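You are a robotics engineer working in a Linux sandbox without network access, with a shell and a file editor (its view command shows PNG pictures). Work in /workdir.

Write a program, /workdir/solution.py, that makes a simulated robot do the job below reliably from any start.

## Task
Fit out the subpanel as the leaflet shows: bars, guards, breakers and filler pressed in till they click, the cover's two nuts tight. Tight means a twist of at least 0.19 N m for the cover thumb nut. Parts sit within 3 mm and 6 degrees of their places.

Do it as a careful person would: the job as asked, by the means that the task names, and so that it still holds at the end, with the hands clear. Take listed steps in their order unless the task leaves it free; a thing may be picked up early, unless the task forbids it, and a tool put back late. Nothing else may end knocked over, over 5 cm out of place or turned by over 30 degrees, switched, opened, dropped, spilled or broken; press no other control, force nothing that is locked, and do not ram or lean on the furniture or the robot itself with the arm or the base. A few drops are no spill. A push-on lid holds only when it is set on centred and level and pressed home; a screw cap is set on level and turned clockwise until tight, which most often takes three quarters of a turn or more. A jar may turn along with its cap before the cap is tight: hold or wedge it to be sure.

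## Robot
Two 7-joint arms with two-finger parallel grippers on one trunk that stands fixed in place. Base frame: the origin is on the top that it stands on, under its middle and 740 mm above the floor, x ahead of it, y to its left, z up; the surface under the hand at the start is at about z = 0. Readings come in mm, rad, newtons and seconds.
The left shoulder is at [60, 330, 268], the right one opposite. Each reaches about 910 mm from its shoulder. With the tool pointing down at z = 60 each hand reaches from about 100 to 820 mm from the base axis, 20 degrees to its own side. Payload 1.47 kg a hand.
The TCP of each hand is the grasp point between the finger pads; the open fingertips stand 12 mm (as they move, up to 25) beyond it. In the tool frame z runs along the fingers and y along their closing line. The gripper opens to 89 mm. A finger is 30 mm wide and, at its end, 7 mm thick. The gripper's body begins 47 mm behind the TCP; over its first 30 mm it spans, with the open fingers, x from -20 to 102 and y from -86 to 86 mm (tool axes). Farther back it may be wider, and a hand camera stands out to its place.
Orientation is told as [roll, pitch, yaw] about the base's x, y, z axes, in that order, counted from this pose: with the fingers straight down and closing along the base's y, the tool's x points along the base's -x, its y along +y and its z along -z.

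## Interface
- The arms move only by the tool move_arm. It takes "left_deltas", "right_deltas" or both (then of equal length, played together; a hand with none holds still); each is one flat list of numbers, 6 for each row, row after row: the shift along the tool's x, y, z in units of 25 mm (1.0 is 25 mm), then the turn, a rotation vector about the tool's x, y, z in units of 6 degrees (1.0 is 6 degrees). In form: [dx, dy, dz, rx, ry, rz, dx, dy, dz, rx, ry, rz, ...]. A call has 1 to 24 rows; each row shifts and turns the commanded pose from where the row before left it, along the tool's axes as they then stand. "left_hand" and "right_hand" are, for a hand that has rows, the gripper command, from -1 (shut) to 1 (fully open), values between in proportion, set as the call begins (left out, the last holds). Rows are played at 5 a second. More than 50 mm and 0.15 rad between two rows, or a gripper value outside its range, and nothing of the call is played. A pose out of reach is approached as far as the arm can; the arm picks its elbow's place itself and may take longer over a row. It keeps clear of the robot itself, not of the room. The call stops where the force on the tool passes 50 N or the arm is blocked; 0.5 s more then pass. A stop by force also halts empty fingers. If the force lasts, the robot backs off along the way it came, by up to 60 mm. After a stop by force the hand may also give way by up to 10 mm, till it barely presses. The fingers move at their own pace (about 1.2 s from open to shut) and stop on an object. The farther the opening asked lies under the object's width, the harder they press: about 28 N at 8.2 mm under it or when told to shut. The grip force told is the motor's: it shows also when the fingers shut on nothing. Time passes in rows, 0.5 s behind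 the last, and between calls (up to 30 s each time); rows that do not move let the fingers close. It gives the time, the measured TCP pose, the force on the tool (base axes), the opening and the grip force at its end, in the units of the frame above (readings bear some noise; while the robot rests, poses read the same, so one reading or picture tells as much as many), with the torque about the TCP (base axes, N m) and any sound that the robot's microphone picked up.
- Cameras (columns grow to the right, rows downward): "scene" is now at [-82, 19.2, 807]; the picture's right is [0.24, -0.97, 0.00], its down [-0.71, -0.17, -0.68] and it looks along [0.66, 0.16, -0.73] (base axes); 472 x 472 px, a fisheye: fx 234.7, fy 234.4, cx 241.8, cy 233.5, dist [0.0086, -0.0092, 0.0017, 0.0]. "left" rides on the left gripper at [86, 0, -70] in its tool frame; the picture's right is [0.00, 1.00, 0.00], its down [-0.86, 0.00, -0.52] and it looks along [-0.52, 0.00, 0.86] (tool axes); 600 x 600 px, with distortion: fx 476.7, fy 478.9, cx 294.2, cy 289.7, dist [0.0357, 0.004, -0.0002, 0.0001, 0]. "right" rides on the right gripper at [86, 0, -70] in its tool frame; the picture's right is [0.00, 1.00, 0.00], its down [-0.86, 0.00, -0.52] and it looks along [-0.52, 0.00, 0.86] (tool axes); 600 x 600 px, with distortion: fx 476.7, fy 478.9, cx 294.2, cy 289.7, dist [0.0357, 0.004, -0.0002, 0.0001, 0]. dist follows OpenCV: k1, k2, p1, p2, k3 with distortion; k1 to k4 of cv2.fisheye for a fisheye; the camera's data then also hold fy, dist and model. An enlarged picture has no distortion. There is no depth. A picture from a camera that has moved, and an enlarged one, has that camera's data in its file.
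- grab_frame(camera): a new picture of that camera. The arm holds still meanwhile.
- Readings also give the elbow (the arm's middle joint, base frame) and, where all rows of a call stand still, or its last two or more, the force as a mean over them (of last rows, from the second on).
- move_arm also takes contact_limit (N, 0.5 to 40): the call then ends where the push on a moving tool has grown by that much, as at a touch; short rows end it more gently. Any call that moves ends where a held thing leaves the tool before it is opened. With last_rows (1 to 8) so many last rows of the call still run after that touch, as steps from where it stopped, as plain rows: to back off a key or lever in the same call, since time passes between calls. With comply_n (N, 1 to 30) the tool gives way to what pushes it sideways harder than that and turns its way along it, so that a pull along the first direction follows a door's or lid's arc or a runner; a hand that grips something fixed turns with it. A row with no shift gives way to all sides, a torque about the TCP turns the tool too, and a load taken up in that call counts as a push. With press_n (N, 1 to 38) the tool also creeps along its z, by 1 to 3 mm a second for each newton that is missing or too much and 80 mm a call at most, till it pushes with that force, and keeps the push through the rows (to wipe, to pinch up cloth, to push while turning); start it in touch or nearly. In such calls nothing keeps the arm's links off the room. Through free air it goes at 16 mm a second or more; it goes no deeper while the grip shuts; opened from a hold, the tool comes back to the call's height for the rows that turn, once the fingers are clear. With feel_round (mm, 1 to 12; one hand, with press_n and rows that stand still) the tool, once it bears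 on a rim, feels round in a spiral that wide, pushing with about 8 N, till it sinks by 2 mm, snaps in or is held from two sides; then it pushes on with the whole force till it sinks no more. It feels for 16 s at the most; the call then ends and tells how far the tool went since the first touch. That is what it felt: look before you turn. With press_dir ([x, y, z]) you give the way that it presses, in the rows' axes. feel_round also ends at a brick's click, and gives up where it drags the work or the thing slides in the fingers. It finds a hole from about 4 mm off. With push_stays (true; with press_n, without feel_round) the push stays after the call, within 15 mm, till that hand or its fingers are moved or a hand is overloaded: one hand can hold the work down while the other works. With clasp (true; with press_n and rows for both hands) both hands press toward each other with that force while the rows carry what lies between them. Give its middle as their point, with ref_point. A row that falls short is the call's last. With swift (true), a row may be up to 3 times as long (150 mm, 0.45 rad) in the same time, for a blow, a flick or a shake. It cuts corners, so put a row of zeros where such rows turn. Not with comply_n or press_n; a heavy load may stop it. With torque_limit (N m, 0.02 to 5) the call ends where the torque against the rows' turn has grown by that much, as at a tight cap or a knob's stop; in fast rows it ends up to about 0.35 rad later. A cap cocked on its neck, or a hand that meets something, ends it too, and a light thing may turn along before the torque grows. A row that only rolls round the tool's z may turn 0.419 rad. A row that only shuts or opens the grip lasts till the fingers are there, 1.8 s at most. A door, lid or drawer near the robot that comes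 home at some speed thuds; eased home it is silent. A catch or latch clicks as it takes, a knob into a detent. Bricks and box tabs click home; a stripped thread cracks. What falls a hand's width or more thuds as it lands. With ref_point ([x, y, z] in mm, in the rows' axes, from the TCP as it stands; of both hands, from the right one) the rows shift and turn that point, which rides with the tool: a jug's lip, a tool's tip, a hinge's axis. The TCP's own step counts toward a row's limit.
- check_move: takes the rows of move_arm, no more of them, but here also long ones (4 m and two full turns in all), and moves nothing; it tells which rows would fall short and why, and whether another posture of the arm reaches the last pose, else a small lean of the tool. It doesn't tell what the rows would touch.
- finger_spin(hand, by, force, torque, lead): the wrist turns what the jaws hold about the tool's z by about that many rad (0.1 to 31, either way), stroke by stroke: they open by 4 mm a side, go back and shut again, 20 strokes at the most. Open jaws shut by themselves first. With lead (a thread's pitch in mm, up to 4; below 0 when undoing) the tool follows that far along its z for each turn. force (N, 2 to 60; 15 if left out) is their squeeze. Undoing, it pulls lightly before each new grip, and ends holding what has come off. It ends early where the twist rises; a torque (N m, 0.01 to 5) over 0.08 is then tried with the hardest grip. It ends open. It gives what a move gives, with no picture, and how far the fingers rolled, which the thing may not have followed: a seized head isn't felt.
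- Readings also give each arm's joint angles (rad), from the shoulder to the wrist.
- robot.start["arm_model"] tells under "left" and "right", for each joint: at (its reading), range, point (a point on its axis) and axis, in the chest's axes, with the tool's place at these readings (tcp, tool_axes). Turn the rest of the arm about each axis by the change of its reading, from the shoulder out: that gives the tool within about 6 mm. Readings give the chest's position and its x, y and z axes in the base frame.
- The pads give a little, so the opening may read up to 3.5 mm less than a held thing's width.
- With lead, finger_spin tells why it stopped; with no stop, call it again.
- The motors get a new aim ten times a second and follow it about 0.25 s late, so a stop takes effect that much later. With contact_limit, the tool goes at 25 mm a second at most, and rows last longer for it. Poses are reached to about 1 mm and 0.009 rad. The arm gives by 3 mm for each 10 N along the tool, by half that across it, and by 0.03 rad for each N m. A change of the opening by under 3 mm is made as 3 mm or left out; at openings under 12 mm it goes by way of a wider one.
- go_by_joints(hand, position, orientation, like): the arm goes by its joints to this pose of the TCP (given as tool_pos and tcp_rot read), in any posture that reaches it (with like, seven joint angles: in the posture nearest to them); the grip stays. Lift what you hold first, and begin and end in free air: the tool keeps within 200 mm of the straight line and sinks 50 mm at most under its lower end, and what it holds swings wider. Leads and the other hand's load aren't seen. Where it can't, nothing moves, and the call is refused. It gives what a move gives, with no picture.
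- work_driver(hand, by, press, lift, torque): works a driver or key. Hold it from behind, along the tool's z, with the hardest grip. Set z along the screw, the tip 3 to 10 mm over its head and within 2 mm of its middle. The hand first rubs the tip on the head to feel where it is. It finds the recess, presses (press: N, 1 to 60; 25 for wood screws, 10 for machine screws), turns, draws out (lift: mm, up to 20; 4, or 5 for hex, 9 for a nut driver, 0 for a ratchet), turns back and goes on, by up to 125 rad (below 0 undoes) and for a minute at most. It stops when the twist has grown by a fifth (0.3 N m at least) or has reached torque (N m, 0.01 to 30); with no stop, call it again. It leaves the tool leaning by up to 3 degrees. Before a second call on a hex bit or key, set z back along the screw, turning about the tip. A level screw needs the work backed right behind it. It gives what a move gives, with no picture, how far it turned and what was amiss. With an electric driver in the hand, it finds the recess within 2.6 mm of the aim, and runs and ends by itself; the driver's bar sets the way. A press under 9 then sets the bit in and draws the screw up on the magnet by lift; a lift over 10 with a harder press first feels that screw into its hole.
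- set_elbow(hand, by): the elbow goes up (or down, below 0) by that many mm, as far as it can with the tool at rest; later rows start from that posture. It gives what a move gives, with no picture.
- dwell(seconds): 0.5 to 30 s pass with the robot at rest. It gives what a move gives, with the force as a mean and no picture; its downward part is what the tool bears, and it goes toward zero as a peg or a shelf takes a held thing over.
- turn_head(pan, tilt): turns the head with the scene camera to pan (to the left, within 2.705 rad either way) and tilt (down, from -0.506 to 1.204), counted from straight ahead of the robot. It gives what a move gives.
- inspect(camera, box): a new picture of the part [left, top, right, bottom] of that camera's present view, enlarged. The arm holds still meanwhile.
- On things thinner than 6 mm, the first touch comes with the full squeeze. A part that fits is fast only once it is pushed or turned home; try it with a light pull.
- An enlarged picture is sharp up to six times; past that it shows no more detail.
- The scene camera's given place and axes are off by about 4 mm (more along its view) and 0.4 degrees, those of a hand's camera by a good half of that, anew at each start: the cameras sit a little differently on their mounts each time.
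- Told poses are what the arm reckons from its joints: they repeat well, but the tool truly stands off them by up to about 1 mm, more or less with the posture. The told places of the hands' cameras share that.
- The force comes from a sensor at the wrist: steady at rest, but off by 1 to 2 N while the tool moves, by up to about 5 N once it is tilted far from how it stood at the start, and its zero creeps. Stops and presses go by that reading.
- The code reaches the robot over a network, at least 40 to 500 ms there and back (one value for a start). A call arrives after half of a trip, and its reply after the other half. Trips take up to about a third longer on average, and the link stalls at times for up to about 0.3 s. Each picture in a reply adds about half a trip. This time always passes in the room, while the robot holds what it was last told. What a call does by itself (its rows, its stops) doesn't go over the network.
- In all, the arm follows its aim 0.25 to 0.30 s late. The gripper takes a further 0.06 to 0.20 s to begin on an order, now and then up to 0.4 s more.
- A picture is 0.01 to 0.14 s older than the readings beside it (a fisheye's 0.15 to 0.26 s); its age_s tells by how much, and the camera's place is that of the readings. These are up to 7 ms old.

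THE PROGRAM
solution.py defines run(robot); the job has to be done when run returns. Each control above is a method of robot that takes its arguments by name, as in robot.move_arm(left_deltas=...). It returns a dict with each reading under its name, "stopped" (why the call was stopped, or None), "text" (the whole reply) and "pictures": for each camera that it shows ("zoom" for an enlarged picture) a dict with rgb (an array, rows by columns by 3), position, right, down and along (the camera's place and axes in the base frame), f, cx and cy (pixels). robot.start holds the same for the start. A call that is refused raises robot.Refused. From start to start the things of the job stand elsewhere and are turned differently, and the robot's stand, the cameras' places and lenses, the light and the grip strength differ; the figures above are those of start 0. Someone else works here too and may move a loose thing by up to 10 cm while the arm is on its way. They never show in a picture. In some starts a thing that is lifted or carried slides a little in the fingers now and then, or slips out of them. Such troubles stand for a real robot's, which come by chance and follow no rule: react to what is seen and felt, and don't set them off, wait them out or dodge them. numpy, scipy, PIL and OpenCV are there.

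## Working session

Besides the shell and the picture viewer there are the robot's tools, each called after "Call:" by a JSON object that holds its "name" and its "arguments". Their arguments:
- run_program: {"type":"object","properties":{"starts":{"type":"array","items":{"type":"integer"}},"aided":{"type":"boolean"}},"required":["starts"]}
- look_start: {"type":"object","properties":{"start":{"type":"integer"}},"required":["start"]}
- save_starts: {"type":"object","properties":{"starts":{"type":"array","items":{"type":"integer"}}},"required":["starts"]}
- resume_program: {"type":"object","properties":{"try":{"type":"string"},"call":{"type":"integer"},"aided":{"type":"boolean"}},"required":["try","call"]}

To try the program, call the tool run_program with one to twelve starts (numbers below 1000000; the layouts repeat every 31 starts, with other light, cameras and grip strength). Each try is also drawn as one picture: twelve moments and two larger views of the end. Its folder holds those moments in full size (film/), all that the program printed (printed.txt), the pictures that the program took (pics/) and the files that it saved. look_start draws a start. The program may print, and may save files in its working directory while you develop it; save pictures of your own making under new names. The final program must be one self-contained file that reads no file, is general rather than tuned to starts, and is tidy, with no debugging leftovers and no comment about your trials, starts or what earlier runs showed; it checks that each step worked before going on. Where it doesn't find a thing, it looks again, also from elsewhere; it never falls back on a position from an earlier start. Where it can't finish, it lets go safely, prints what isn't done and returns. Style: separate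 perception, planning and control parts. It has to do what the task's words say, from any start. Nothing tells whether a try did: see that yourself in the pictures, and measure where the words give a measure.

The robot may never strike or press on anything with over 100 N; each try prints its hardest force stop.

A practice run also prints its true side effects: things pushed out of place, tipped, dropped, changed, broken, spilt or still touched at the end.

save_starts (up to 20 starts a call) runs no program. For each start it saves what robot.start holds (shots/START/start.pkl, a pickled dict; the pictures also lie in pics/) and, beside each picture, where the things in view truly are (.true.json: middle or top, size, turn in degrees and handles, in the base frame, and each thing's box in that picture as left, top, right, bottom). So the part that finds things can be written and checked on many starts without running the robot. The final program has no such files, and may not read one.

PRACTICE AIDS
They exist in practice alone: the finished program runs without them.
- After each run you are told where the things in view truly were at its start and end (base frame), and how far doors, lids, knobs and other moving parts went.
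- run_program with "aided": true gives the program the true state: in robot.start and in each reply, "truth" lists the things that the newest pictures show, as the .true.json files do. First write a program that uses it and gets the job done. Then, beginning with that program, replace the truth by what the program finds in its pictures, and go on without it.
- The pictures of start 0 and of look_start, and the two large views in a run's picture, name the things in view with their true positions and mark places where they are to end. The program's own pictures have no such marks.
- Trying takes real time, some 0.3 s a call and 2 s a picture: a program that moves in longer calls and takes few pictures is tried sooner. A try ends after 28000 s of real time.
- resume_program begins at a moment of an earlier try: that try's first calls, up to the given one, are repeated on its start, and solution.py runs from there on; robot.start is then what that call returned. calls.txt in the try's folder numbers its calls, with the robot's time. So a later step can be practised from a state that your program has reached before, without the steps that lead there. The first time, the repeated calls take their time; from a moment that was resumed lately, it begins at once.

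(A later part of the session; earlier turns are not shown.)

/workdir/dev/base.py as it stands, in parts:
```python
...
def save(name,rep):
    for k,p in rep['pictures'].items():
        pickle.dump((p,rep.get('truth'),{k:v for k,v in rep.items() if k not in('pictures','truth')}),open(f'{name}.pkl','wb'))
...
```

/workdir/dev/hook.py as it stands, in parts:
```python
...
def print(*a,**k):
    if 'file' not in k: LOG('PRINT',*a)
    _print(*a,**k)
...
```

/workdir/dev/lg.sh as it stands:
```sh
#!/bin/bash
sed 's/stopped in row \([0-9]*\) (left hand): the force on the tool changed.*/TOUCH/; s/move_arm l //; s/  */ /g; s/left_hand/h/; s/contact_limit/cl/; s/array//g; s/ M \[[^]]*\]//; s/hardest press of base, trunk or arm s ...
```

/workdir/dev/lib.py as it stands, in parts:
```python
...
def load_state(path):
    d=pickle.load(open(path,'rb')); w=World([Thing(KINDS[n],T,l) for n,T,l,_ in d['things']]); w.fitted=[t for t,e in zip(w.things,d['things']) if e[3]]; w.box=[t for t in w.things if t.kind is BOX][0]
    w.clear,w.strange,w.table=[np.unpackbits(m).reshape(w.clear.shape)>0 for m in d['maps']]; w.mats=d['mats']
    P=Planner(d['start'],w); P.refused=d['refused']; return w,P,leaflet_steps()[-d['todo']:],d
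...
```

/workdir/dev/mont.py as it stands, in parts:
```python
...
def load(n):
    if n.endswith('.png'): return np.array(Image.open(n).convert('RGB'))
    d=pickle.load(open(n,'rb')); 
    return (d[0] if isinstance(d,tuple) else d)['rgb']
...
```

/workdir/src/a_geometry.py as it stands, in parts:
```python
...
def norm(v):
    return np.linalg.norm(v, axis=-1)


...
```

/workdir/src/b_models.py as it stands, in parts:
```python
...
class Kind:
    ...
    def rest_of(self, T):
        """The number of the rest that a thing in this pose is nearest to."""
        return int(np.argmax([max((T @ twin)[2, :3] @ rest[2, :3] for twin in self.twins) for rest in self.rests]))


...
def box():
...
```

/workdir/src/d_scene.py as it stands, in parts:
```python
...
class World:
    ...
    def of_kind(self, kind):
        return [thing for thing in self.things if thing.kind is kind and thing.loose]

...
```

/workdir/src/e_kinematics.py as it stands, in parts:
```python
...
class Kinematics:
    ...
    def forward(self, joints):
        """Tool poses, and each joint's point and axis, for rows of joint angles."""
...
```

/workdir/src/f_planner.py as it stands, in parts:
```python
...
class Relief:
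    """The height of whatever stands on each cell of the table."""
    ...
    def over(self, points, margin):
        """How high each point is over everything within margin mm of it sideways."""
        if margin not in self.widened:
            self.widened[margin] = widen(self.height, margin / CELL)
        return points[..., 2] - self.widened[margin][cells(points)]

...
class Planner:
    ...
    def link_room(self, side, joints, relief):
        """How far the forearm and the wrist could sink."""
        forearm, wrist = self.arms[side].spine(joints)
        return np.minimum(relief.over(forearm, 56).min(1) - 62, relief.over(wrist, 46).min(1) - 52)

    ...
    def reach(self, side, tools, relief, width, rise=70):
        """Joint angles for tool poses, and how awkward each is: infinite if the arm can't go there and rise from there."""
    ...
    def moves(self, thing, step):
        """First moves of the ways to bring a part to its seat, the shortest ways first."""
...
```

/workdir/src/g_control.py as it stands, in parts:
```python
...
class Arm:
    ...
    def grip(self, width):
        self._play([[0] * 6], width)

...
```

```bash
cd /workdir; sed -n 88,122p src/d_scene.py; cat dev/mock.py dev/mockall.sh dev/t_plan.py dev/ed.py; ls runs | tail -20; du -sh runs; df -h /workdir | tail -1
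```

```text
    def guesses(self, kind, rest, at, yaws=None):
        """(score, pose) of the two ways in which a thing near this pixel would fill its outline best."""
        view, height = self.view, apply(rest, kind.middle)[2]
        spot = view.ground(at, height)
        cell = max(1.4, kind.radius / 24) * self.scale(spot)
        half = 48 if kind.radius > 25 else 24
        grid = np.mgrid[-half:half, -half:half].T * cell + at
        window = view.sample(grid, cv2.blur(self.filled, (math.ceil(cell),) * 2)) * view.inside(grid, 0)
        spectrum = cv2.dft(window.astype(np.float32))
        if yaws is None:
            yaws = np.arange(0, 2 * math.pi / (kind.repeat if rest[2, 2] > 0.9 else 1) - 1e-3, 10 * DEG)
        solids, scores, poses, reach = kind.shape.solids[:8], [], [], round(0.45 * half)
        corners, ends = apply(rest, np.vstack(solids)), np.cumsum([len(solid) for solid in solids])[:-1]
        for yaw in yaws:
            inside = np.zeros(window.shape, np.uint8)
            for outline in np.split((view.project(apply(flat(*spot[:2], yaw), corners)) - at) / cell + half, ends):
                fill(inside, outline)
            kernel = (1.5 * inside - 0.5 * widen(inside, 3)).astype(np.float32)
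            score = cv2.idft(cv2.mulSpectrums(spectrum, cv2.dft(kernel), 0, conjB=True), flags=cv2.DFT_SCALE | cv2.DFT_REAL_OUTPUT)
            _, best, _, where = cv2.minMaxLoc(np.roll(score, reach, (0, 1))[:2 * reach + 1, :2 * reach + 1])
            scores.append(best / max(np.abs(kernel).sum(), 1))
            poses.append(flat(*view.ground(at + (np.array(where) - reach) * cell, height)[:2], yaw) @ rest)
        peaks = np.nonzero((scores >= np.roll(scores, 1)) & (scores >= np.roll(scores, -1)))[0]
        return sorted(((scores[k], poses[k]) for k in peaks), key=first, reverse=True)[:2]

    def shares(self, kind, T):
        """What share of a thing's outline shows something, shows the mat, and spills over its border."""
        view, scale = self.view, self.scale(apply(T, kind.middle))
        inside = view.outline(kind.shape.solids, T)
        core = widen(inside, -1 - 0.7 * scale) > 0
        ring = (widen(inside, 2 + 3.5 * scale) > 0) & (widen(inside, 1 + 1.2 * scale) == 0)
        in_view = view.inside(view.project(apply(T, kind.shape.middle))).mean()
        if not core.any() or not ring.any():
            return 0.0, 0.0, 0.0
"""mock.py layout [seed] [slip=p] [slide=p] [move=p] [skip=n] [fresh]: the job's logic against a crude stand-in for the robot"""
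import sys,os; sys.path.insert(0,'/workdir/dev')
exec(open('/workdir/dev/lib.py').read())
args=dict(a.split('=') if '=' in a else (a,1) for a in sys.argv[2:]); L=sys.argv[1]
rng=np.random.default_rng(int(args.get('seed',0)))
TW,TP,_,D=load_state(f'/workdir/states/L{L}.pkl' if L.isdigit() else L)
START=pickle.load(open(f'/workdir/shots/{L if L.isdigit() else 3}/start.pkl','rb'))
out=f'/tmp/mock{os.path.basename(L)}_{args.get("seed",0)}'; os.system(f'rm -rf {out}; mkdir -p {out}'); os.chdir(out)
exec(open('/workdir/dev/hook.py').read())
if 'pics' not in args: draw_match=keep=lambda *a,**k:None
UN=np.linalg.inv(TINTS)
def rgb_of(p): return np.exp((MAT+(np.array(PAINTS[p][0]) if p else 0))@UN)-8
@functools.cache
def polys(shape):
    out=[]
    for n,s in enumerate(shape.solids):
        for f in Shape._faces(s):
            out.append((n,f,s[np.abs(s@f[:3]+f[3])<1e-3]))
    return out
LIGHT=unit(np.array([0.35,0.55,0.75]))
def render(cam,f,c,items):
    N=900; k=1.5; f=f*k; c=(np.array(c)+.5)*k-.5
    u,v=np.meshgrid((np.arange(N,dtype='f4')-c[0])/f,(np.arange(N,dtype='f4')-c[1])/f); R=cam[:3,:3].astype('f4')
    dz=np.minimum(R[2,0]*u+R[2,1]*v+R[2,2],-1e-3); zb=-cam[2,3]/dz
    x=cam[0,3]+zb*(R[0,0]*u+R[0,1]*v+R[0,2]); y=cam[1,3]+zb*(R[1,0]*u+R[1,1]*v+R[1,2])
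    lo,hi=CELLS[TW.table].min(0)+10,CELLS[TW.table].max(0)-10
    im=np.where(((x>lo[0])&(x<hi[0])&(y>lo[1])&(y<hi[1]))[...,None],rgb_of(None),np.array([120,100,90])).astype('f4'); zb=zb+0.3
    for shape,paints,T in items:
        M=inverse(cam)@T
        for n,fa,pts in polys(shape):
            nn=M[:3,:3]@fa[:3]; p=apply(M,pts); d=nn@p[0]
            if d>=0 or p[:,2].min()<15: continue
            px=p[:,:2]/p[:,2:]*f+c; a=np.clip(np.floor(px.min(0)).astype(int),0,N); b=np.clip(np.ceil(px.max(0)).astype(int)+1,0,N)
            if (b<=a).any(): continue
            m=np.zeros((b[1]-a[1],b[0]-a[0]),'u1'); fill(m,px-a); sl=(slice(a[1],b[1]),slice(a[0],b[0]))
            z=d/np.minimum(nn[0]*u[sl]+nn[1]*v[sl]+nn[2],-1e-4); m=(m>0)&(z<zb[sl]); zb[sl][m]=z[m]
            sh=0.78+0.3*(T[:3,:3]@fa[:3])@LIGHT+0.006*(pts[:,2].mean()%23-11)
            if shape in (GROUND_BAR.shape,NEUTRAL_BAR.shape) and n: sh*=0.6
            im[sl][m]=rgb_of(paints[n])*sh
    im=cv2.resize(im,(600,600),interpolation=cv2.INTER_AREA)
    return np.clip(im+rng.normal(0,1,im.shape),0,255).astype('u1')
class Mock:
    class Refused(Exception): pass
    def __init__(s):
        s.start=dict(START); s.start.update(D['start']); s.things=[Thing(t.kind,t.pose.copy(),t.loose) for t in TW.things]; s.box=TW.box.pose; s.steps=leaflet_steps(); s.clock=0
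        s.a={}
        for side in ('left','right'):
            K=TP.arms[side]; T=tool_pose(START[side+'_tool_pos'],START[side+'_tcp_rot']); q=K.solve(T,np.array(START[side+'_joint angles']),20,False)[0][0]
            s.a[side]=dict(aim=T,tool=T,q=q,w=89.,F=0.,held=None,rel=None,K=K)
        s.turned=0; s.heard=None; s.hits=set(); s.events=Counter()
    def reply(s,stopped=None,**more):
        r=dict(stopped=stopped,text='',clock=s.clock,heard=s.heard,**more); s.heard=None; s.clock+=0.9
        for side,a in s.a.items(): r.update({side+'_tool_pos':a['tool'][:3,3].round(1).tolist(),side+'_tcp_rot':tool_angles(a['tool']),side+'_joint angles':a['q'].tolist(),side+'_width':round(a['w'],1),side+'_ft_force':[0,0,round(a['F'],1)],side+'_torque':[0,0,0]})
        return r
    def seat_of(s,th,T):
        for st in s.steps:
            if st.kind is th.kind:
                S=s.box@st.seat
                for tw in th.kind.twins:
                    if norm((S@tw-T)[:2,3])<3 and norm(rotvec(inverse(S@tw)@T))<(0.14 if th.kind is NUT else 0.06): return S@tw
    def under(s,pts,but):
        """how deep these points are in something"""
        deep=max(0,-pts[:,2].min()); what='table'
        for t in s.things:
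            if t is but or norm(t.middle[:2]-pts[:,:2]).min()>t.kind.radius: continue
            q=apply(inverse(t.pose),pts); q=q[((q>t.kind.shape.low)&(q<t.kind.shape.high)).all(1)]; q=q[t.kind.shape.holds(q,-0.4)] if len(q) else q
            if len(q):
                up=t.pose[2,:3]; d=next((d for d in np.arange(0.25,30,0.5) if not t.kind.shape.holds(q+d*up,-0.4).any()),30)
                if d>deep: deep,what=d,t
        return deep,what
    def contact(s,a,T):
        th=a['held']
        if th and not th.loose: return max(0,th.pose[2,3]-(T@a['rel'])[2,3]),None
        if th and (S:=s.seat_of(th,P:=T@a['rel'])) is not None and (d:=S[2,3]+(0 if th.kind is COVER or not th.loose else 6 if th.kind is NUT else 1.5)-P[2,3])>0: return d,(th,S)
        deep,what=s.under(apply(T,np.vstack(gripper_points(round(a['w']+0.5)))),th)
        for t in s.things if a['w']<3 else ():
            if t.kind in PARTS and norm((t.middle-T[:3,3])[:2])<8 and (S:=s.seat_of(t,t.pose)) is not None: return max(0,t.pose[2,3]+t.kind.shape.high[2]+fingertip(0)-T[2,3]),(t,S)
        if deep>0.5: return deep,'gripper on '+(what if isinstance(what,str) else what.kind.name)
        if th:
            P=T@a['rel']; S=s.seat_of(th,P)
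            if S is not None: return 0,None
            deep,what=s.under(apply(P,skin(th.kind)),th)
            return deep,None if what=='table' else 'load on '+what.kind.name
        return 0,None
    def drop(s,a,tumble):
        th=a['held']; a['held']=None; k=th.kind; S=s.seat_of(th,th.pose)
        if not th.loose: return
        if S is not None and th.pose[2,3]-S[2,3]<12: th.pose=raised(S,0 if k is COVER else 6 if k is NUT else 1.5); s.turned=0; return
        low=apply(th.pose,k.shape.corners)[:,2].min(); m=th.middle
        if low>6 and not tumble: SAY('MOCK let go high',k.name,low)
        if tumble and low>15 and k is not COVER: T=flat(*(m[:2]+rng.normal(0,20,2)),rng.uniform(0,7))@k.rests[rng.integers(min(3,len(k.rests)))]
        else:
            R=max(((r@inverse(tw)) for r in k.rests for tw in k.twins),key=lambda r:r[2,:3]@th.pose[2,:3]); M=th.pose@inverse(R); T=flat(*m[:2],heading(M[:,0]))@R
        for _ in range(200):
            if s.under(apply(raised(T,0.1),skin(k)),th)[0]<0.3 and s.under(apply(raised(T,3),skin(k)),th)[0]<0.3 and (np.abs(apply(inverse(s.box),apply(T,k.shape.corners))[:,:2])>(165,125)).any(1).all(): break
            if not tumble: SAY('MOCK set down on something',k.name); break
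            T=shift(*rng.normal(0,12,2))@T
        th.pose=T
    def hand(s,a,w):
        if a['held']:
            if w>a['w']+1: s.drop(a,False); a['w']=w
            return
        for t in s.things if w<a['w'] else ():
            if t.kind in PARTS+[COVER]:
                p=apply(inverse(a['tool'])@t.pose,fine(t.kind)); p=p[(np.abs(p[:,0])<PAD)&(p[:,2]<fingertip(min(89,np.ptp(p[:,1]),a['w']))-0.6)&(p[:,2]>-20)&(np.abs(p[:,1])<a['w']/2)]
                if len(p)>3 and np.ptp(p[:,1])>w:
                    p=apply(inverse(a['tool'])@t.pose,fine(t.kind))
                    for width in np.arange(a['w'],w,-0.5):
                        q=p[(np.abs(p[:,0])<PAD)&(p[:,2]<fingertip(width))&(p[:,2]>-20)&(np.abs(p[:,1])<a['w']/2)]
                        if len(q) and np.ptp(q[:,1])>=width:
                            a['held']=t; a['w']=width-0.3; a['rel']=shift(y=-(q[:,1].max()+q[:,1].min())/2)@inverse(a['tool'])@t.pose; t.pose=a['tool']@a['rel']
                            a['slip']=rng.uniform(30,500) if rng.random()<float(args.get('slip',0)) else 1e9; a['slide']=rng.uniform(30,300) if rng.random()<float(args.get('slide',0)) else 1e9
                            return
        a['w']=w
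    def go(s,a,T,limit):
        """one small step; gives why it stopped"""
        way=norm(T[:3,3]-a['aim'][:3,3]); a['aim']=T; out=np.append(unit(T[:2,3]-a['K'].base),0)*0
        deep,what=s.contact(a,T); a['F']=deep/GIVE; a['tool']=pose((out+Z)*deep)@T
        if isinstance(what,tuple) and what[0].kind not in (COVER,NUT) and a['F']>24 and what[0].loose:
            what[0].loose=False; what[0].pose=what[1]; s.heard='snap'; a['tool']=raised(a['tool'],-1.5)
        if isinstance(what,str) and (what,_G['n']) not in s.hits: s.hits.add((what,_G['n'])); SAY('MOCK HIT',what,'%.1f'%deep,T[:3,3],'guarded' if limit else 'UNGUARDED')
        if a['held'] and a['held'].loose:
            a['held'].pose=a['tool']@a['rel']; a['slip']-=way; a['slide']-=way
            if a['slide']<0 and not deep: a['slide']=1e9; a['rel']=about_pads(nudge(rng.normal(0,1,6)*(2,0,1.5,0,0.06,0)))@a['rel']; LOG('MOCK slide')
            if a['slip']<0 and (np.abs(apply(inverse(s.box),a['held'].middle)[:2])>(150,110)).any(): k=a['held']; s.drop(a,True); a['w']=max(0,a['w']-12); SAY('MOCK slip',k.kind.name,k.middle); return 'the held thing has left the tool'
        if limit and a['F']-a['F0']>limit: return 'the force on the tool changed by as much as was asked'
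        if a['F']>50: SAY('MOCK FORCE STOP'); a['aim']=a['tool']; a['F']=0; return 'the force on the tool passed 50 N'
    def poses(s,a,rows):
        T=a['aim']; out=[]
        for r in np.reshape(rows,(-1,6)): T=T@nudge(r*([25]*3+[6*DEG]*3)); out.append(T)
        return out
    def move_arm(s,contact_limit=None,**k):
        side='left' if 'left_deltas' in k else 'right'; a=s.a[side]; a['F0']=a['F']; rows=np.reshape(k[side+'_deltas'],(-1,6)); stop=None
        assert len(rows)<=24 and norm(rows[:,:3]).max()<=2 and norm(rows[:,3:]).max()*6*DEG<=0.15
        if side+'_hand' in k: s.hand(a,(k[side+'_hand']+1)*44.5); s.clock+=0.8
        for T in s.poses(a,rows):
            q,ok=a['K'].solve(T,a['q'],10,False)
            if not ok[0]: SAY('MOCK out of reach'); a['aim']=a['tool']; break
            a['q']=q[0]; A=a['aim']; d=np.append((inverse(A)@T)[:3,3],rotvec(inverse(A)@T)); s.clock+=max(0.2,norm(d[:3])/25*bool(contact_limit))
            n=max(1,math.ceil(norm(d[:3])/(12 if not s.contact(a,T)[0] else 0.7)))
            for j in range(1,n+1):
                stop=s.go(a,A@nudge(d*j/n),contact_limit)
                if stop: a['aim']=a['tool']; r=s.reply(stop); a['F']=0; return r
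        return s.reply()
    def check_move(s,**k):
        side='left' if 'left_deltas' in k else 'right'; a=s.a[side]; q=a['q']; good=True
        for T in s.poses(a,k[side+'_deltas']): q,ok=a['K'].solve(T,q,20,False); good&=ok[0]
        return dict(text='every row is in reach' if good else 'another posture')
    def go_by_joints(s,hand,position,orientation,like):
        a=s.a[hand]; T=tool_pose(position,orientation); q,ok=a['K'].solve(T,np.array(like),20,False); a['F0']=0
        if not ok[0]: raise s.Refused('no posture')
        if not a['held'] and rng.random()<float(args.get('move',0)):
            t=min([t for t in s.things if t.loose and TW.on_mat(t)],key=lambda t:norm(t.middle[:2]-T[:2,3]),default=None)
            if t and norm(t.middle[:2]-T[:2,3])<50 and T[2,3]<230:
                for _ in range(50):
                    P=pose(t.middle)@flat(*rng.uniform(-70,70,2),rng.normal(0,0.3))@pose(-t.middle)@t.pose; pts=apply(P,skin(t.kind))
                    if Relief(World([o for o in s.things if o is not t])).over(pts*(1,1,0),20).min()>=0 and TW.table[cells(pts)].all(): t.pose=P; SAY('MOCK moved',t.kind.name,t.middle); break
        s.clock+=1.2+np.abs(q[0]-a['q']).max()*1.1
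        for p in np.linspace(a['q'],q[0],3+int(np.abs(q[0]-a['q']).max()/0.06)):
            a['q']=p; stop=s.go(a,a['K'].forward(p)[0][0],None)
            if stop: a['aim']=a['tool']; return s.reply(stop)
        s.go(a,T,None); return s.reply()
    def finger_spin(s,hand,by,**k):
        a=s.a[hand]; t=min((t for t in s.things if t.kind is NUT),key=lambda t:norm(t.middle-a['tool'][:3,3])); S=s.seat_of(t,t.pose); s.clock+=60; a['w']=34
        if S is None or norm((t.middle-a['tool'][:3,3])[:2])>3: return s.reply()
        d=min(2.9,t.pose[2,3]-S[2,3]); t.pose=raised(t.pose,-d); a['aim']=a['tool']=raised(a['aim'],-d); t.loose=d>2.8
        return s.reply(None if t.loose else 'the twist at the wrist rose to the torque asked for')
    def inspect(s,camera,box):
        cam=s.a[camera]['tool']@CAMERA; k=600/(box[2]-box[0]); f=477*k; c=(np.array([294.2,289.7])-box[:2]+.5)*k-.5
        items=[(t.kind.shape,t.kind.paints,t.pose) for t in s.things]+[(finger_shape(round(a['w'])),['dark']*9,a['tool']) for a in [s.a[camera]]]
        return s.reply(pictures=dict(zoom=dict(rgb=render(cam,f,c,items),f=f,cx=c[0],cy=c[1],right=cam[:3,0],down=cam[:3,1],along=cam[:3,2],position=cam[:3,3])))
@functools.cache
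def fine(kind): return surface(kind.shape.solids,2.5)
SKEW=0
R=Mock()
if 'fresh' not in args:
    for a in D['arms']: D['arms'][a]=(np.eye(4),a=='left',np.eye(4))
    n=int(args.get('skip',0)); D['mats']={k:MAT for k in D['mats']}
    for st in leaflet_steps()[:n]:
        i=next(i for i,e in enumerate(D['things']) if e[0]==st.kind.name and e[2]); D['things'][i]=(st.kind.name,R.box@st.seat,False,True); R.things[i]=Thing(st.kind,R.box@st.seat,False); D['todo']-=1
    RESUME=base64.b64encode(zlib.compress(pickle.dumps(D)))
run(R)
print('MOCK END',L,'loose:',[t.kind.name for t in R.things if t.loose and t.kind is not COVER],'cpu %.0f'%time.process_time())
#!/bin/bash
# mockall.sh "options" layouts...
export OMP_NUM_THREADS=1 OPENBLAS_NUM_THREADS=1; o=$1; shift
for l in "$@"; do timeout 700 nice python3 -u /workdir/dev/mock.py $l $o > /workdir/mockout/$l.txt 2>&1; done
import sys; sys.path.insert(0,'/workdir/dev')
from lib import *
def posture(P,m,T,w,th):
    q,c=P.reach(m.side,T@m.grip.tool,Relief(w,th),m.opening); return '^' if abs(q[0,4])>1.8 else ''
def simulate(w,P,steps):
    out=[]; n=0
    for step in steps:
        c=w.of_kind(step.kind)
        if not c: out.append('no '+step.name); continue
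        th=min(c,key=lambda t:norm(t.middle-w.box.middle)); t0=time.process_time(); d=[]; at=th.middle
        for _ in range(5):
            m=next(P.moves(th,step),None)
            if m is None: d.append('FAIL(%d,%d r%d)'%(*th.middle[:2],th.kind.rest_of(th.pose))); break
            n+=1; a=('' if m.side=='left' else 'R')+posture(P,m,th.pose,w,th)
            if m.final: d.append(a+'F'+posture(P,m,m.goal,w,th)); break
            d.append('%s%d:%.0f>%.0f/w%.0f'%(a,th.kind.rest_of(m.goal),lean(th.pose@m.grip.tool),lean(m.goal@m.grip.tool),m.grip.width)); th.pose=m.goal
        th.pose=w.box.pose@step.seat; th.loose=False; w.clear|=(norm(CELLS-at[:2])<th.kind.radius*(0.8 if th.kind is COVER else 1))&w.table
        dt=time.process_time()-t0
        if d[-1]!='F' or len(d)>2 or dt>8 or '^' in d[0] or 'R' in d[0]: out.append(step.kind.name[:8].split()[0]+'['+' '.join(d)+']'+('%.0fs'%dt if dt>8 else ''))
    return out+['moves %d'%n]
if __name__=='__main__':
  for f in sys.argv[1:]:
    t0=time.process_time(); w,P,steps,_=load_state(f'states/L{f}.pkl' if f.isdigit() else f); print(f,*simulate(w,P,steps),'%.0fs'%(time.process_time()-t0),flush=True)
def sub(f,a,b):
    f=f if '/' in f else [x for x in __import__('glob').glob('/workdir/src/*.py') if x.split('/')[-1].startswith(f)][0]
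    s=open(f).read(); assert s.count(a)==1,(f,s.count(a),a); open(f,'w').write(s.replace(a,b))
def between(f,a,z,b):
    """replaces from a up to (not including) z; z None: to the end"""
    f=f if '/' in f else [x for x in __import__('glob').glob('/workdir/src/*.py') if x.split('/')[-1].startswith(f)][0]
    s=open(f).read(); assert s.count(a)==1,(f,s.count(a),a); i=s.index(a); j=len(s) if z is None else s.index(z,i+len(a)); open(f,'w').write(s[:i]+b+s[j:])
028_start1
028_start2
028_start3
028_start4
028_start5
029_start31
029_start33
029_start35
029_start36
029_start37
029_start38
029_start39
029_start40
029_start41
029_start42
029_start43
029_start44
030_start19
031_start35
032_start35
3.4G	runs
/dev/vda        252G  5.2G   77G   7% /
```

```bash
cd /workdir; export OMP_NUM_THREADS=1 OPENBLAS_NUM_THREADS=1; python3 -c "
import pickle,numpy as np
np.set_printoptions(precision=2,suppress=True,linewidth=200)
s=pickle.load(open('shots/0/start.pkl','rb'))
for k in ('left','right'):
    m=s['arm_model'][k]
    for a in m: print(k,a); print(np.array(m[a]))
"; ls runs/029_start38 | grep -v '^[oks][0-9]' ; ls runs/029_start38/film; cat dev/carry.py | head -40
```

```text
left at
[-1.5  -0.25 -0.05  1.86 -0.01  1.53  1.6 ]
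left range
[[-3.05  3.05]
 [-2.02  2.06]
 [-3.05  3.05]
 [-0.05  3.16]
 [-3.05  3.05]
 [-1.66  3.11]
 [-3.05  3.05]]
left point
[[ 60.  330.    0. ]
 [ 60.  330.    0. ]
 [ 54.7 258.  284. ]
 [ 56.1 308.8 296.9]
 [ 65.8 654.3 359.4]
 [ 65.8 654.3 359.4]
 [ 68.  730.2 262.4]]
left axis
[[ 0.    0.   -1.  ]
 [-1.    0.07  0.  ]
 [ 0.02  0.25 -0.97]
 [-1.    0.03 -0.01]
 [-0.03 -1.    0.04]
 [-1.    0.03  0.  ]
 [ 0.   -0.    1.  ]]
left slides
[False False False False False False False]
left tcp
[ 67.9 730.2 112.6]
left tool_axes
[[-1. -0.  0.]
 [-0.  1.  0.]
 [-0.  0. -1.]]
right at
[ 0.51  0.19  0.22  1.66 -0.04  1.3  -2.4 ]
right range
[[-3.05  3.05]
 [-2.02  2.06]
 [-3.05  3.05]
 [-0.05  3.16]
 [-3.05  3.05]
 [-1.66  3.11]
 [-3.05  3.05]]
right point
[[  60.  -330.     0. ]
 [  60.  -330.     0. ]
 [ 107.4 -303.3  287.9]
 [ 145.7 -268.6  278.4]
 [ 406.5  -34.2  261.3]
 [ 406.5  -34.2  261.3]
 [ 462.6   17.1  164.3]]
right axis
[[ 0.    0.    1.  ]
 [-0.49  0.87  0.  ]
 [ 0.16  0.09  0.98]
 [-0.67  0.74  0.04]
 [ 0.71  0.65 -0.27]
 [-0.68  0.74  0.  ]
 [-0.   -0.   -1.  ]]
right slides
[False False False False False False False]
right tcp
[462.5  17.1  14.5]
right tool_axes
[[-1.  0.  0.]
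 [ 0.  1. -0.]
 [-0. -0. -1.]]
E.npy
calls.txt
end.pkl
film
film.png
log.txt
pics
printed.txt
solution.py
00_0s.png
01_125s.png
02_339s.png
03_786s.png
04_1199s.png
05_1836s.png
06_2786s.png
07_3431s.png
08_4221s.png
09_5193s.png
10_6382s.png
11_7623s.png
import re,sys,glob,numpy as np
for run in sys.argv[1:]:
    out=[]; cur=None; n=0
    for l in open(run+'/log.txt'):
        m=re.match(r'\[(\d+) (\d+)s',l)
        if not m: continue
        if 'MOVE' in l: cur=re.search(r'MOVE (\w+).* (final|rest \d) lean (\S+) w (\d+)',l).groups(); first=True; picked=False
        elif ' in hand ' in l and first:
            v=np.array(re.search(r'\[([^\]]*)\] sup',l).group(1).split(),float); first=False; n+=1; sup=float(re.search(r'sup (\S+)',l).group(1))
            if np.hypot(v[0],v[2])>2 or abs(v[4])>3 or sup<0.45: out.append(f"#{m.group(1)} {cur[0]}/{cur[3]} {cur[2]} x{v[0]:.1f} z{v[2]:.1f} a{v[4]:.0f} s{sup}")
        elif 'left the tool' in l and 'PRINT' not in l: out.append(f"#{m.group(1)} DROP {cur[0]}/{cur[3]} {cur[2]}")
    print(run[-2:],n,'; '.join(out))
```

```bash
cd /workdir; for r in 38 40 42; do echo == $r; dev/lg.sh 029_start$r | grep -n -i -E "in the way|blocked|50 N|press" | head -8 | cut -c1-260; done
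```

```text
== 38
76:[151 295s 1024] {'cl': 3} p [465.1 440.4 64.2] F [ 0.4 -0.5 -1.2] w 16.0 {'the left forearm leant on something, up to 58 N': '', 'press': '58 N'} stopped in row 7 : the arm was blocked (forearm on something outside); the comm
78:[152 296s 1027] {'h': -0.91} p [465.2 440.1 64.2] F [ 0.4 -0.3 -1.4] w 16.0 {'the left forearm leant on something, up to 12 N': '', 'press': '58 N'} 
79:[153 300s 1041] {} p [465. 440.6 141.6] F [ 0.3 -0.5 -1.2] w 16.0 {'the left forearm leant on something, up to 8 N': '', 'press': '58 N'} 
81:[154 302s 1048] go_by_joints l {} p [464.6 533.8 285. ] F [ 0.6 -0.2 -1.3] w 16.0 {'press': '58 N'} 
82:[155 305s 1057] go_by_joints l {} p [428.5 506.1 262.6] F [-0.1 -0.3 -0.7] w 16.0 {'press': '58 N'} 
83:[156 306s 1064] go_by_joints l {} p [334.4 458. 129.3] F [-0.1 -0.4 -0.5] w 16.0 {'press': '58 N'} 
84:[158 310s 1078] {'cl': 8} p [334.1 458.3 46.2] F [-0.1 -0.2 -0.4] w 16.0 {'press': '58 N'} 
86:[160 312s 1086] {'cl': 8} p [334.2 458.5 35.3] F [-0.4 -0.3 0. ] w 16.0 {'press': '58 N'} 
== 40
85:[168 389s 1297] {'cl': 8} p [337. 661.7 79.6] F [ 0.2 -2.9 -0.6] w 16.0 {'the left forearm leant on something, up to 12 N': ''} stopped in row 15 : the arm was blocked
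93:[179 409s 1369] PRINT neutral bar: stopped in row 15 : the arm was blocked
105:[199 451s 1498] {'cl': 8} p [336.3 658.3 93.8] F [ 0.1 -3.2 -0.7] w 16.0 {'the left forearm leant on something, up to 56 N': '', 'press': '55 N'} stopped in row 16 : the arm was blocked (forearm on something outside); the com
107:[200 453s 1505] {'h': -0.91} p [337. 657.7 93.5] F [ 0. -2.8 -0.8] w 16.0 {'press': '55 N'} 
108:[201 455s 1514] {} p [337.8 657.4 144.1] F [ 0. -2.9 -0.6] w 16.0 {'press': '55 N'} 
109:[202 457s 1524] go_by_joints l {} p [175. 785.6 291.4] F [-1.4 -2.7 -0.5] w 16.0 {'press': '55 N'} 
110:[203 460s 1535] go_by_joints l {} p [291.5 673.2 130.5] F [ 0. 0.6 -0.5] w 16.0 {'press': '55 N'} 
111:[205 465s 1552] {'cl': 8} p [292. 672.5 46.9] F [ 0.1 0.7 -0.4] w 16.0 {'press': '55 N'} 
== 42
```

```bash
cd /workdir; python3 - <<'E'
from PIL import Image
import glob
fs=sorted(glob.glob('runs/029_start38/film/*.png'))[1:5]+sorted(glob.glob('runs/029_start40/film/*.png'))[1:3]
ims=[Image.open(f).convert('RGB') for f in fs]; print(ims[0].size)
w,h=ims[0].size
W=Image.new('RGB',(w*3,h*2))
for k,i in enumerate(ims): W.paste(i,(w*(k%3),h*(k//3)))
W.thumbnail((1500,1100)); W.save('/tmp/m.png')
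E
```

```text
(640, 400)
```

View /tmp/m.png

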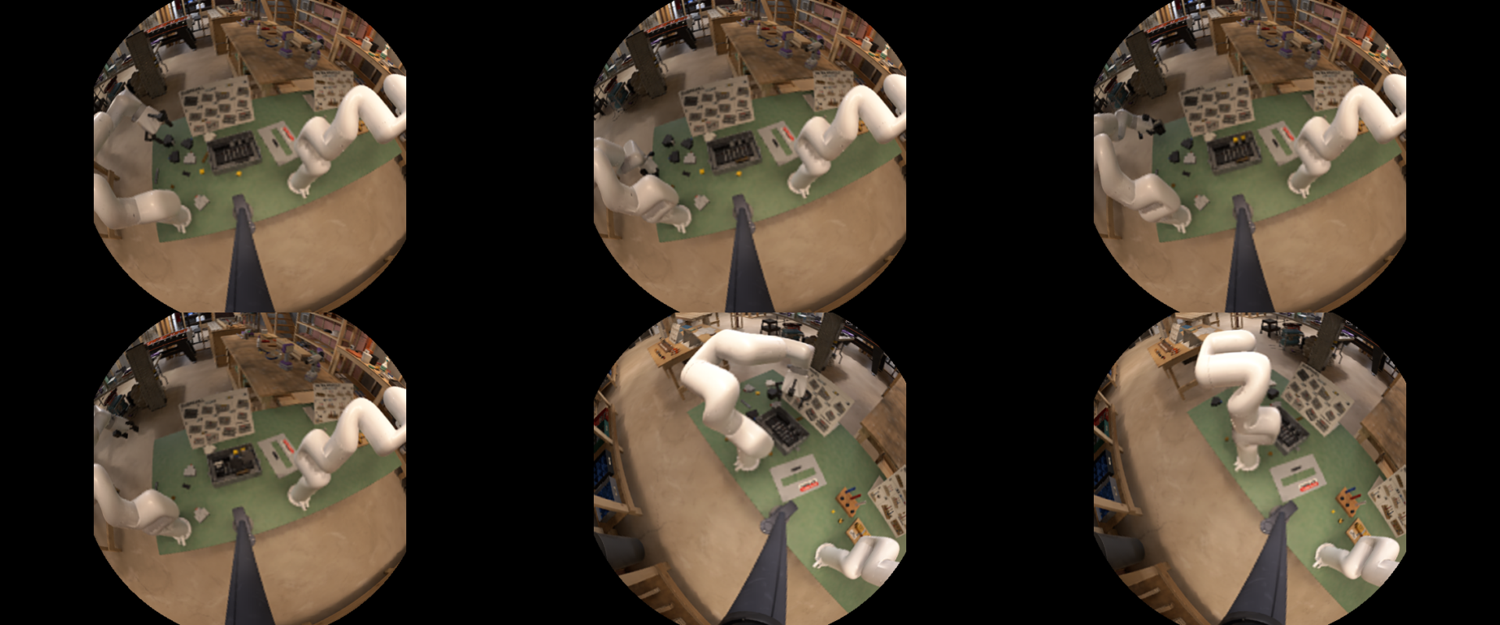

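```bash
cd /workdir; export OMP_NUM_THREADS=1 OPENBLAS_NUM_THREADS=1; sed -n 143,152p runs/029_start38/calls.txt | cut -c1-400; echo; sed -n 162,169p runs/029_start40/calls.txt | cut -c1-400; grep -h "forearm leant\|leant" runs/029_*/printed.txt runs/029_*/log.txt | cut -c1-60 | head -3; grep -l leant runs/*/log.txt; for r in runs/029_*; do echo $r $(grep leant $r/log.txt | head -4 | cut -d' ' -f1 | tr -d '['); done
```

```text
143 283.0 s go_by_joints
144 285.1 s go_by_joints
145 287.4 s go_by_joints
146 287.6 s check_move
147 291.4 s move_arm
148 291.5 s inspect
149 293.1 s move_arm
150 295.3 s move_arm
151 296.1 s move_arm
152 299.5 s move_arm

162 376.1 s move_arm
163 377.5 s move_arm
164 380.3 s move_arm
165 382.4 s go_by_joints
166 385.1 s go_by_joints
167 385.4 s check_move
168 389.2 s move_arm
169 390.1 s move_arm
[932 1364s 4903]    move_arm l {} p [238.1 412.  247.9] F [ 
[934 1365s 4907]    move_arm l {'left_hand': -1.0} p [238.  
[935 1369s 4922]    move_arm l {'left_hand': 1.0} p [238.7 4
runs/029_start35/log.txt
runs/029_start38/log.txt
runs/029_start40/log.txt
runs/029_start41/log.txt
runs/029_start42/log.txt
runs/029_start43/log.txt
runs/029_start31
runs/029_start33
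runs/029_start35 932 934 935
runs/029_start36
runs/029_start37
runs/029_start38 150 151 152 153
runs/029_start39
runs/029_start40 168 199 230 261
runs/029_start41 433 434 435 474
runs/029_start42 152
runs/029_start43 124 125
runs/029_start44
```

```bash
cd /workdir; export OMP_NUM_THREADS=1 OPENBLAS_NUM_THREADS=1; for r in 35 41 42 43; do echo == $r; dev/lg.sh 029_start$r | grep -B7 -m1 leant | cut -c1-330; done; cat > /tmp/t1.py <<'E'
import sys; sys.path.insert(0,'/workdir/dev')
from lib import *
for r,n in ((38,150),(40,168),(42,152),(43,124),(41,433)):
    f=[f for f in sorted(glob.glob(f'runs/029_start{r}/s[0-9]*.pkl')) if int(f[-8:-4])<n][-1]
    w,P,steps,d=load_state(f); step=steps[0]
    th=min(w.of_kind(step.kind),key=lambda t:norm(t.middle-w.box.middle)+1000*(t.kind.rest_of(t.pose)>0))
    m=next(P.moves(th,step)); R=Relief(w,th); K=P.arms[m.side]
    for T in (th.pose,m.goal):
        q,c=P.reach(m.side,T@m.grip.tool,R,m.opening); tools,pts,ax=K.forward(q)
        print(r,f[-9:],(T@m.grip.tool)[:3,3],q[0],'elbow',pts[0,3],'wrist',pts[0,4],'ax6',ax[0,5],'ax4',ax[0,3],'room',P.link_room(m.side,q,R),[R.over(pts[0,4]+s*60*ax[0,5],45).round() for s in (1,-1)])
E
python3 /tmp/t1.py
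```

```text
== 35
[916 1340s 4817] {'h': -0.42} p [281.1 342.3 142.1] F [ 0. -0.3 0. ] w 26.3 
[919 1345s 4830] {'cl': 8} p [323.1 81.1 57. ] F [-0.3 -0.6 0.3] w 26.3 
[920 1345s 4831] pregrasp cover [ 1.33 0.04 1.09 0.03 -0.06 0.19] sup 0.80 seen 113
[922 1349s 4839] {'cl': 8} p [324.4 81. 32.7] F [-0.3 -0.3 0. ] w 26.3 
[923 1350s 4842] {'h': -1.0} p [324.2 81.1 32.6] F [-0.6 0.1 0. ] w 12.0 
[927 1356s 4869] REFUSED go_by_joints it found no way there; nothing moved {'position': ([559.67, 431.85, 399.69]), 'like': ([ 0.49, -0.36, -0.36, 2.26, 1.75, -0.39, 1.85])} [([ 0.53, -0.14, -0.17, 2.1 , 0.65, 0.47, 2.02])]
[930 1360s 4886] REFUSED go_by_joints it found no way there; nothing moved {'position': ([236.68, 410.62, 247.92]), 'like': ([ 0.49, -0.58, -0.58, 2.42, 2.82, -1.24, 1.68])} [([-0.29, -0.42, 0.24, 2.49, 0.93, -0.1 , 2.79])]
[932 1364s 4903] {} p [238.1 412. 247.9] F [ 7.6 4.8 -3.1] w 17.1 {'the left upper arm leant on something, up to 16 N': ''} 
== 41
[419 724s 2329] {'cl': 8} p [111. 461.1 56.9] F [0.4 0.2 0. ] w 55.1 
[420 724s 2331] pregrasp red breaker [ 0.2 0.02 1.63 -0.01 -0.05 -0.02] sup 0.77 seen 124
[420 724s 2331] pregrasp red breaker [ 0.11 -0.19 0.21 -0.04 -0.04 0.04] sup 0.68 seen 126
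[422 727s 2338] {'cl': 8} p [111. 461.5 35.3] F [ 1.1 0.5 -0.1] w 55.1 
[423 728s 2342] {'h': -0.33} p [111. 461.5 35.4] F [1.1 0.4 0. ] w 42.2 
[425 731s 2353] REFUSED go_by_joints it found no way there; nothing moved {'position': ([294.17, 815.72, 190.71]), 'like': ([-0.92, 0.02, -0.27, 2.36, 1.98, 0.44, -0.5 ])} [([-0.37, -0.62, -0.53, 2.81, 2.76, -0.92, 1.59])]
[429 739s 2382] REFUSED go_by_joints it found no way there; nothing moved {'position': ([341.68, 710.58, 154. ]), 'like': ([-1.47, 0.67, 0.01, 1.9 , 1.21, 1.79, -2.61])} [([ 0.55, -0.55, -1.89, 2.54, -0.56, -0.36, 1.49])]
[433 748s 2413] {'cl': 8} p [342.8 712.9 108.8] F [0.5 0.5 0.4] w 42.2 {'the left wrist leant on something, up to 32 N': ''} stopped in row 12 : the arm was blocked
== 42
[141 265s 911] pregrasp neutral bar [ 1.38 -0.51 1.24 0.01 0.01 -0.09] sup 0.79 seen 76
[141 265s 911] pregrasp neutral bar [ 0.9 -0.16 0.15 0.03 -0. -0.02] sup 0.76 seen 76
[143 268s 916] {'cl': 8} p [107.7 658.8 32.2] F [-0.1 -0.3 0.1] w 30.1 
[144 269s 920] {'h': -0.91} p [107.7 658.9 32.2] F [ 0. -0.3 0.1] w 16.0 
[149 280s 956] {'cl': 8} p [275. 735.4 61.2] F [-0.4 -0.2 -0.1] w 16.0 
[150 280s 958] in hand neutral bar [-0.07 0.12 -0.3 0.03 -0.02 0.05] sup 0.80 seen 59 [0.1 0.11 0.27]
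[151 281s 962] {'cl': 8} p [274.7 735.4 55.1] F [ 0.1 -0.3 0. ] w 16.0 
[152 283s 970] {'cl': 3} p [275.9 735.7 49. ] F [-0.1 0.3 0.9] w 16.0 {'the left forearm leant on something, up to 29 N': ''} TOUCH
== 43
[112 296s 954] {'cl': 8} p [470.8 471.3 53.6] F [-0.1 -0.2 -0.4] w 26.8 
[113 298s 958] {'h': -0.98} p [470.2 471.2 53.2] F [-0.1 -0.3 -0.5] w 13.3 
[119 316s 1011] {'cl': 8} p [567.1 -16. 52.9] F [-0.1 0.3 1.1] w 13.3 
[120 317s 1016] {'cl': 8} p [567. -16. 43.5] F [-0.4 0.6 1.1] w 13.3 
[121 317s 1019] in hand ground bar [-0.25 0.58 -0.32 -0.06 0.56 -0.38] sup 0.72 seen 68 [0.16 0.12 0.27]
[122 319s 1025] {'cl': 8} p [568.2 -15.3 37.1] F [-0.6 0.4 1. ] w 13.3 
[123 322s 1034] {'cl': 3} p [568.4 -16. 29.7] F [0.1 0. 2.2] w 13.3 TOUCH
[124 324s 1038] {'h': -0.39} p [567.9 -16.1 29.7] F [-0.4 0.4 1.4] w 26.8 {'the left forearm leant on something, up to 7 N': ''} 
38 s0130.pkl [334.34 457.92  30.09] [-0.41 -0.04 -0.    2.75 -0.15  0.54 -0.49] elbow [ 97.26 346.03 562.52] wrist [293.16 430.38 283.53] ax6 [-0.27  0.96  0.06] ax4 [-0.4   0.92  0.  ] room [141.67] [np.float64(287.0), np.float64(280.0)]
38 s0130.pkl [464.41 443.55  53.11] [ 1.02 -1.83 -2.42  2.8  -0.7  -0.81 -1.7 ] elbow [-52.43 580.8  153.13] wrist [221.05 368.23  95.23] ax6 [-0.13 -0.13 -0.98] ax4 [-0.55 -0.54 -0.64] room [18.94] [np.float64(22.0), np.float64(140.0)]
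40 s0148.pkl [292.59 673.62  30.09] [-1.    0.25  0.    2.35  0.13  0.65  0.52] elbow [127.12 434.97 538.58] wrist [256.9  638.37 283.47] ax6 [-0.89  0.44 -0.06] ax4 [-0.84  0.54 -0.  ] room [141.67] [np.float64(261.0), np.float64(263.0)]
40 s0148.pkl [337.33 661.46  53.11] [ 0.24 -1.75 -2.3   2.68 -0.74 -0.16 -1.56] elbow [-204.75  434.33  181.13] wrist [120.41 524.76  84.23] ax6 [-0.13 -0.02 -0.99] ax4 [-0.03 -0.68 -0.73] room [4.23] [np.float64(7.0), np.float64(126.0)]
42 s0132.pkl [105.79 659.25  31.54] [-1.41  0.13 -0.    2.51 -0.06  0.76 -0.11] elbow [ 74.06 417.85 552.24] wrist [110.76 647.95 289.51] ax6 [-0.98  0.21  0.03] ax4 [-0.99  0.16 -0.  ] room [138.91] [np.float64(291.0), np.float64(270.0)]
42 s0132.pkl [274.54 735.09  48.94] [ 0.38 -1.49 -2.27  2.64 -0.79 -0.48 -1.22] elbow [-199.4   475.69  258.67] wrist [ 98.02 550.57  87.62] ax6 [-0.38  0.17 -0.91] ax4 [-0.29 -0.57 -0.76] room [1.62] [np.float64(9.0), np.float64(118.0)]
43 s0103.pkl [472.   471.25  52.72] [-0.16  0.21 -0.    2.39 -0.92  0.67 -0.95] elbow [171.67 347.74 543.46] wrist [410.14 386.03 288.5 ] ax6 [0.58 0.7  0.41] ax4 [-0.16  0.99  0.  ] room [130.61] [np.float64(247.0), np.float64(198.0)]
43 s0103.pkl [567.85 -15.67  29.2 ] [ 0.87  0.88 -0.05  2.11  0.62 -0.9  -0.07] elbow [228.54 132.35 413.48] wrist [323.47  44.51  86.97] ax6 [ 0.23  0.97 -0.06] ax4 [0.75 0.66 0.04] room [2.97] [np.float64(17.0), np.float64(68.0)]
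41 s0410.pkl [111.09 461.42  33.15] [-0.23 -0.22 -0.78  2.9   2.76 -0.43  1.53] elbow [ 23.79 359.59 562.12] wrist [171.94 507.   279.97] ax6 [ 0.6 -0.8  0. ] ax4 [-0.83  0.54 -0.16] room [146.15] [np.float64(214.0), np.float64(280.0)]
41 s0410.pkl [341.68 710.58  64.  ] [-1.47  0.9   0.01  1.79  1.19  1.74 -2.73] elbow [ 87.43 590.93 408.82] wrist [112.64 807.51 133.6 ] ax6 [-0.46 -0.79 -0.4 ] ax4 [-0.99  0.11 -0.01] room [12.] [np.float64(109.0), np.float64(158.0)]
```

```bash
cd /workdir; cp -r src src_bak4; python3 dev/carry.py runs/029_* runs/028_* runs/027_* 2>/dev/null | cut -c1-700
```

```text
31 30 #825 filler/32 0>0 x0.5 z0.4 a11 s0.56
33 20 #408 DROP main/9 0>0; #409 DROP main/9 0>0; #843 blue/9 0>0 x-0.8 z-0.7 a9 s0.7
35 29 #191 ground/72 -0>-0 x5.1 z-3.4 a18 s0.83
36 22 #134 neutral/16 -7>83 x2.1 z1.1 a-0 s0.75; #305 DROP main/72 -38>52; #370 blue/72 7>7 x-0.8 z-1.2 a-5 s0.76; #405 DROP blue/72 -38>52; #473 blue/72 52>-38 x2.6 z1.7 a2 s0.78; #511 DROP red/72 -23>67
37 30 
38 24 #386 guard/22 -22>-22 x0.0 z0.0 a0 s0.0; #513 blue/72 0>0 x0.0 z3.0 a0 s0.75; #574 DROP blue/9 0>0; #613 DROP blue/9 0>0; #735 DROP blue/9 0>0
39 26 #365 blue/72 -23>67 x1.4 z2.0 a0 s0.66
40 30 
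41 25 #75 ground/16 -0>90 x-0.3 z-0.5 a-6 s0.27
42 28 #205 guard/22 30>30 x0.7 z0.6 a-7 s0.78; #326 DROP main/9 0>0; #606 blue/72 -23>67 x-3.7 z3.1 a-3 s0.75; #837 ground/72 52>-38 x-0.7 z3.5 a4 s0.85
43 12 #76 DROP ground/16 -7>83; #236 neutral/13 0>0 x1.2 z1.8 a1 s0.75; #366 DROP main/9 0>0; #669 DROP blue/9 0>0
44 7 #149 neutral/16 22>-68 x0.9 z4.0 a-16 s0.78
t0 0 
t1 0 
t2 0 
t3 0 
t4 0 
t5 0 
t0 0 
t1 0 
t2 0 
t3 0 
t4 0 
t5 0 
```

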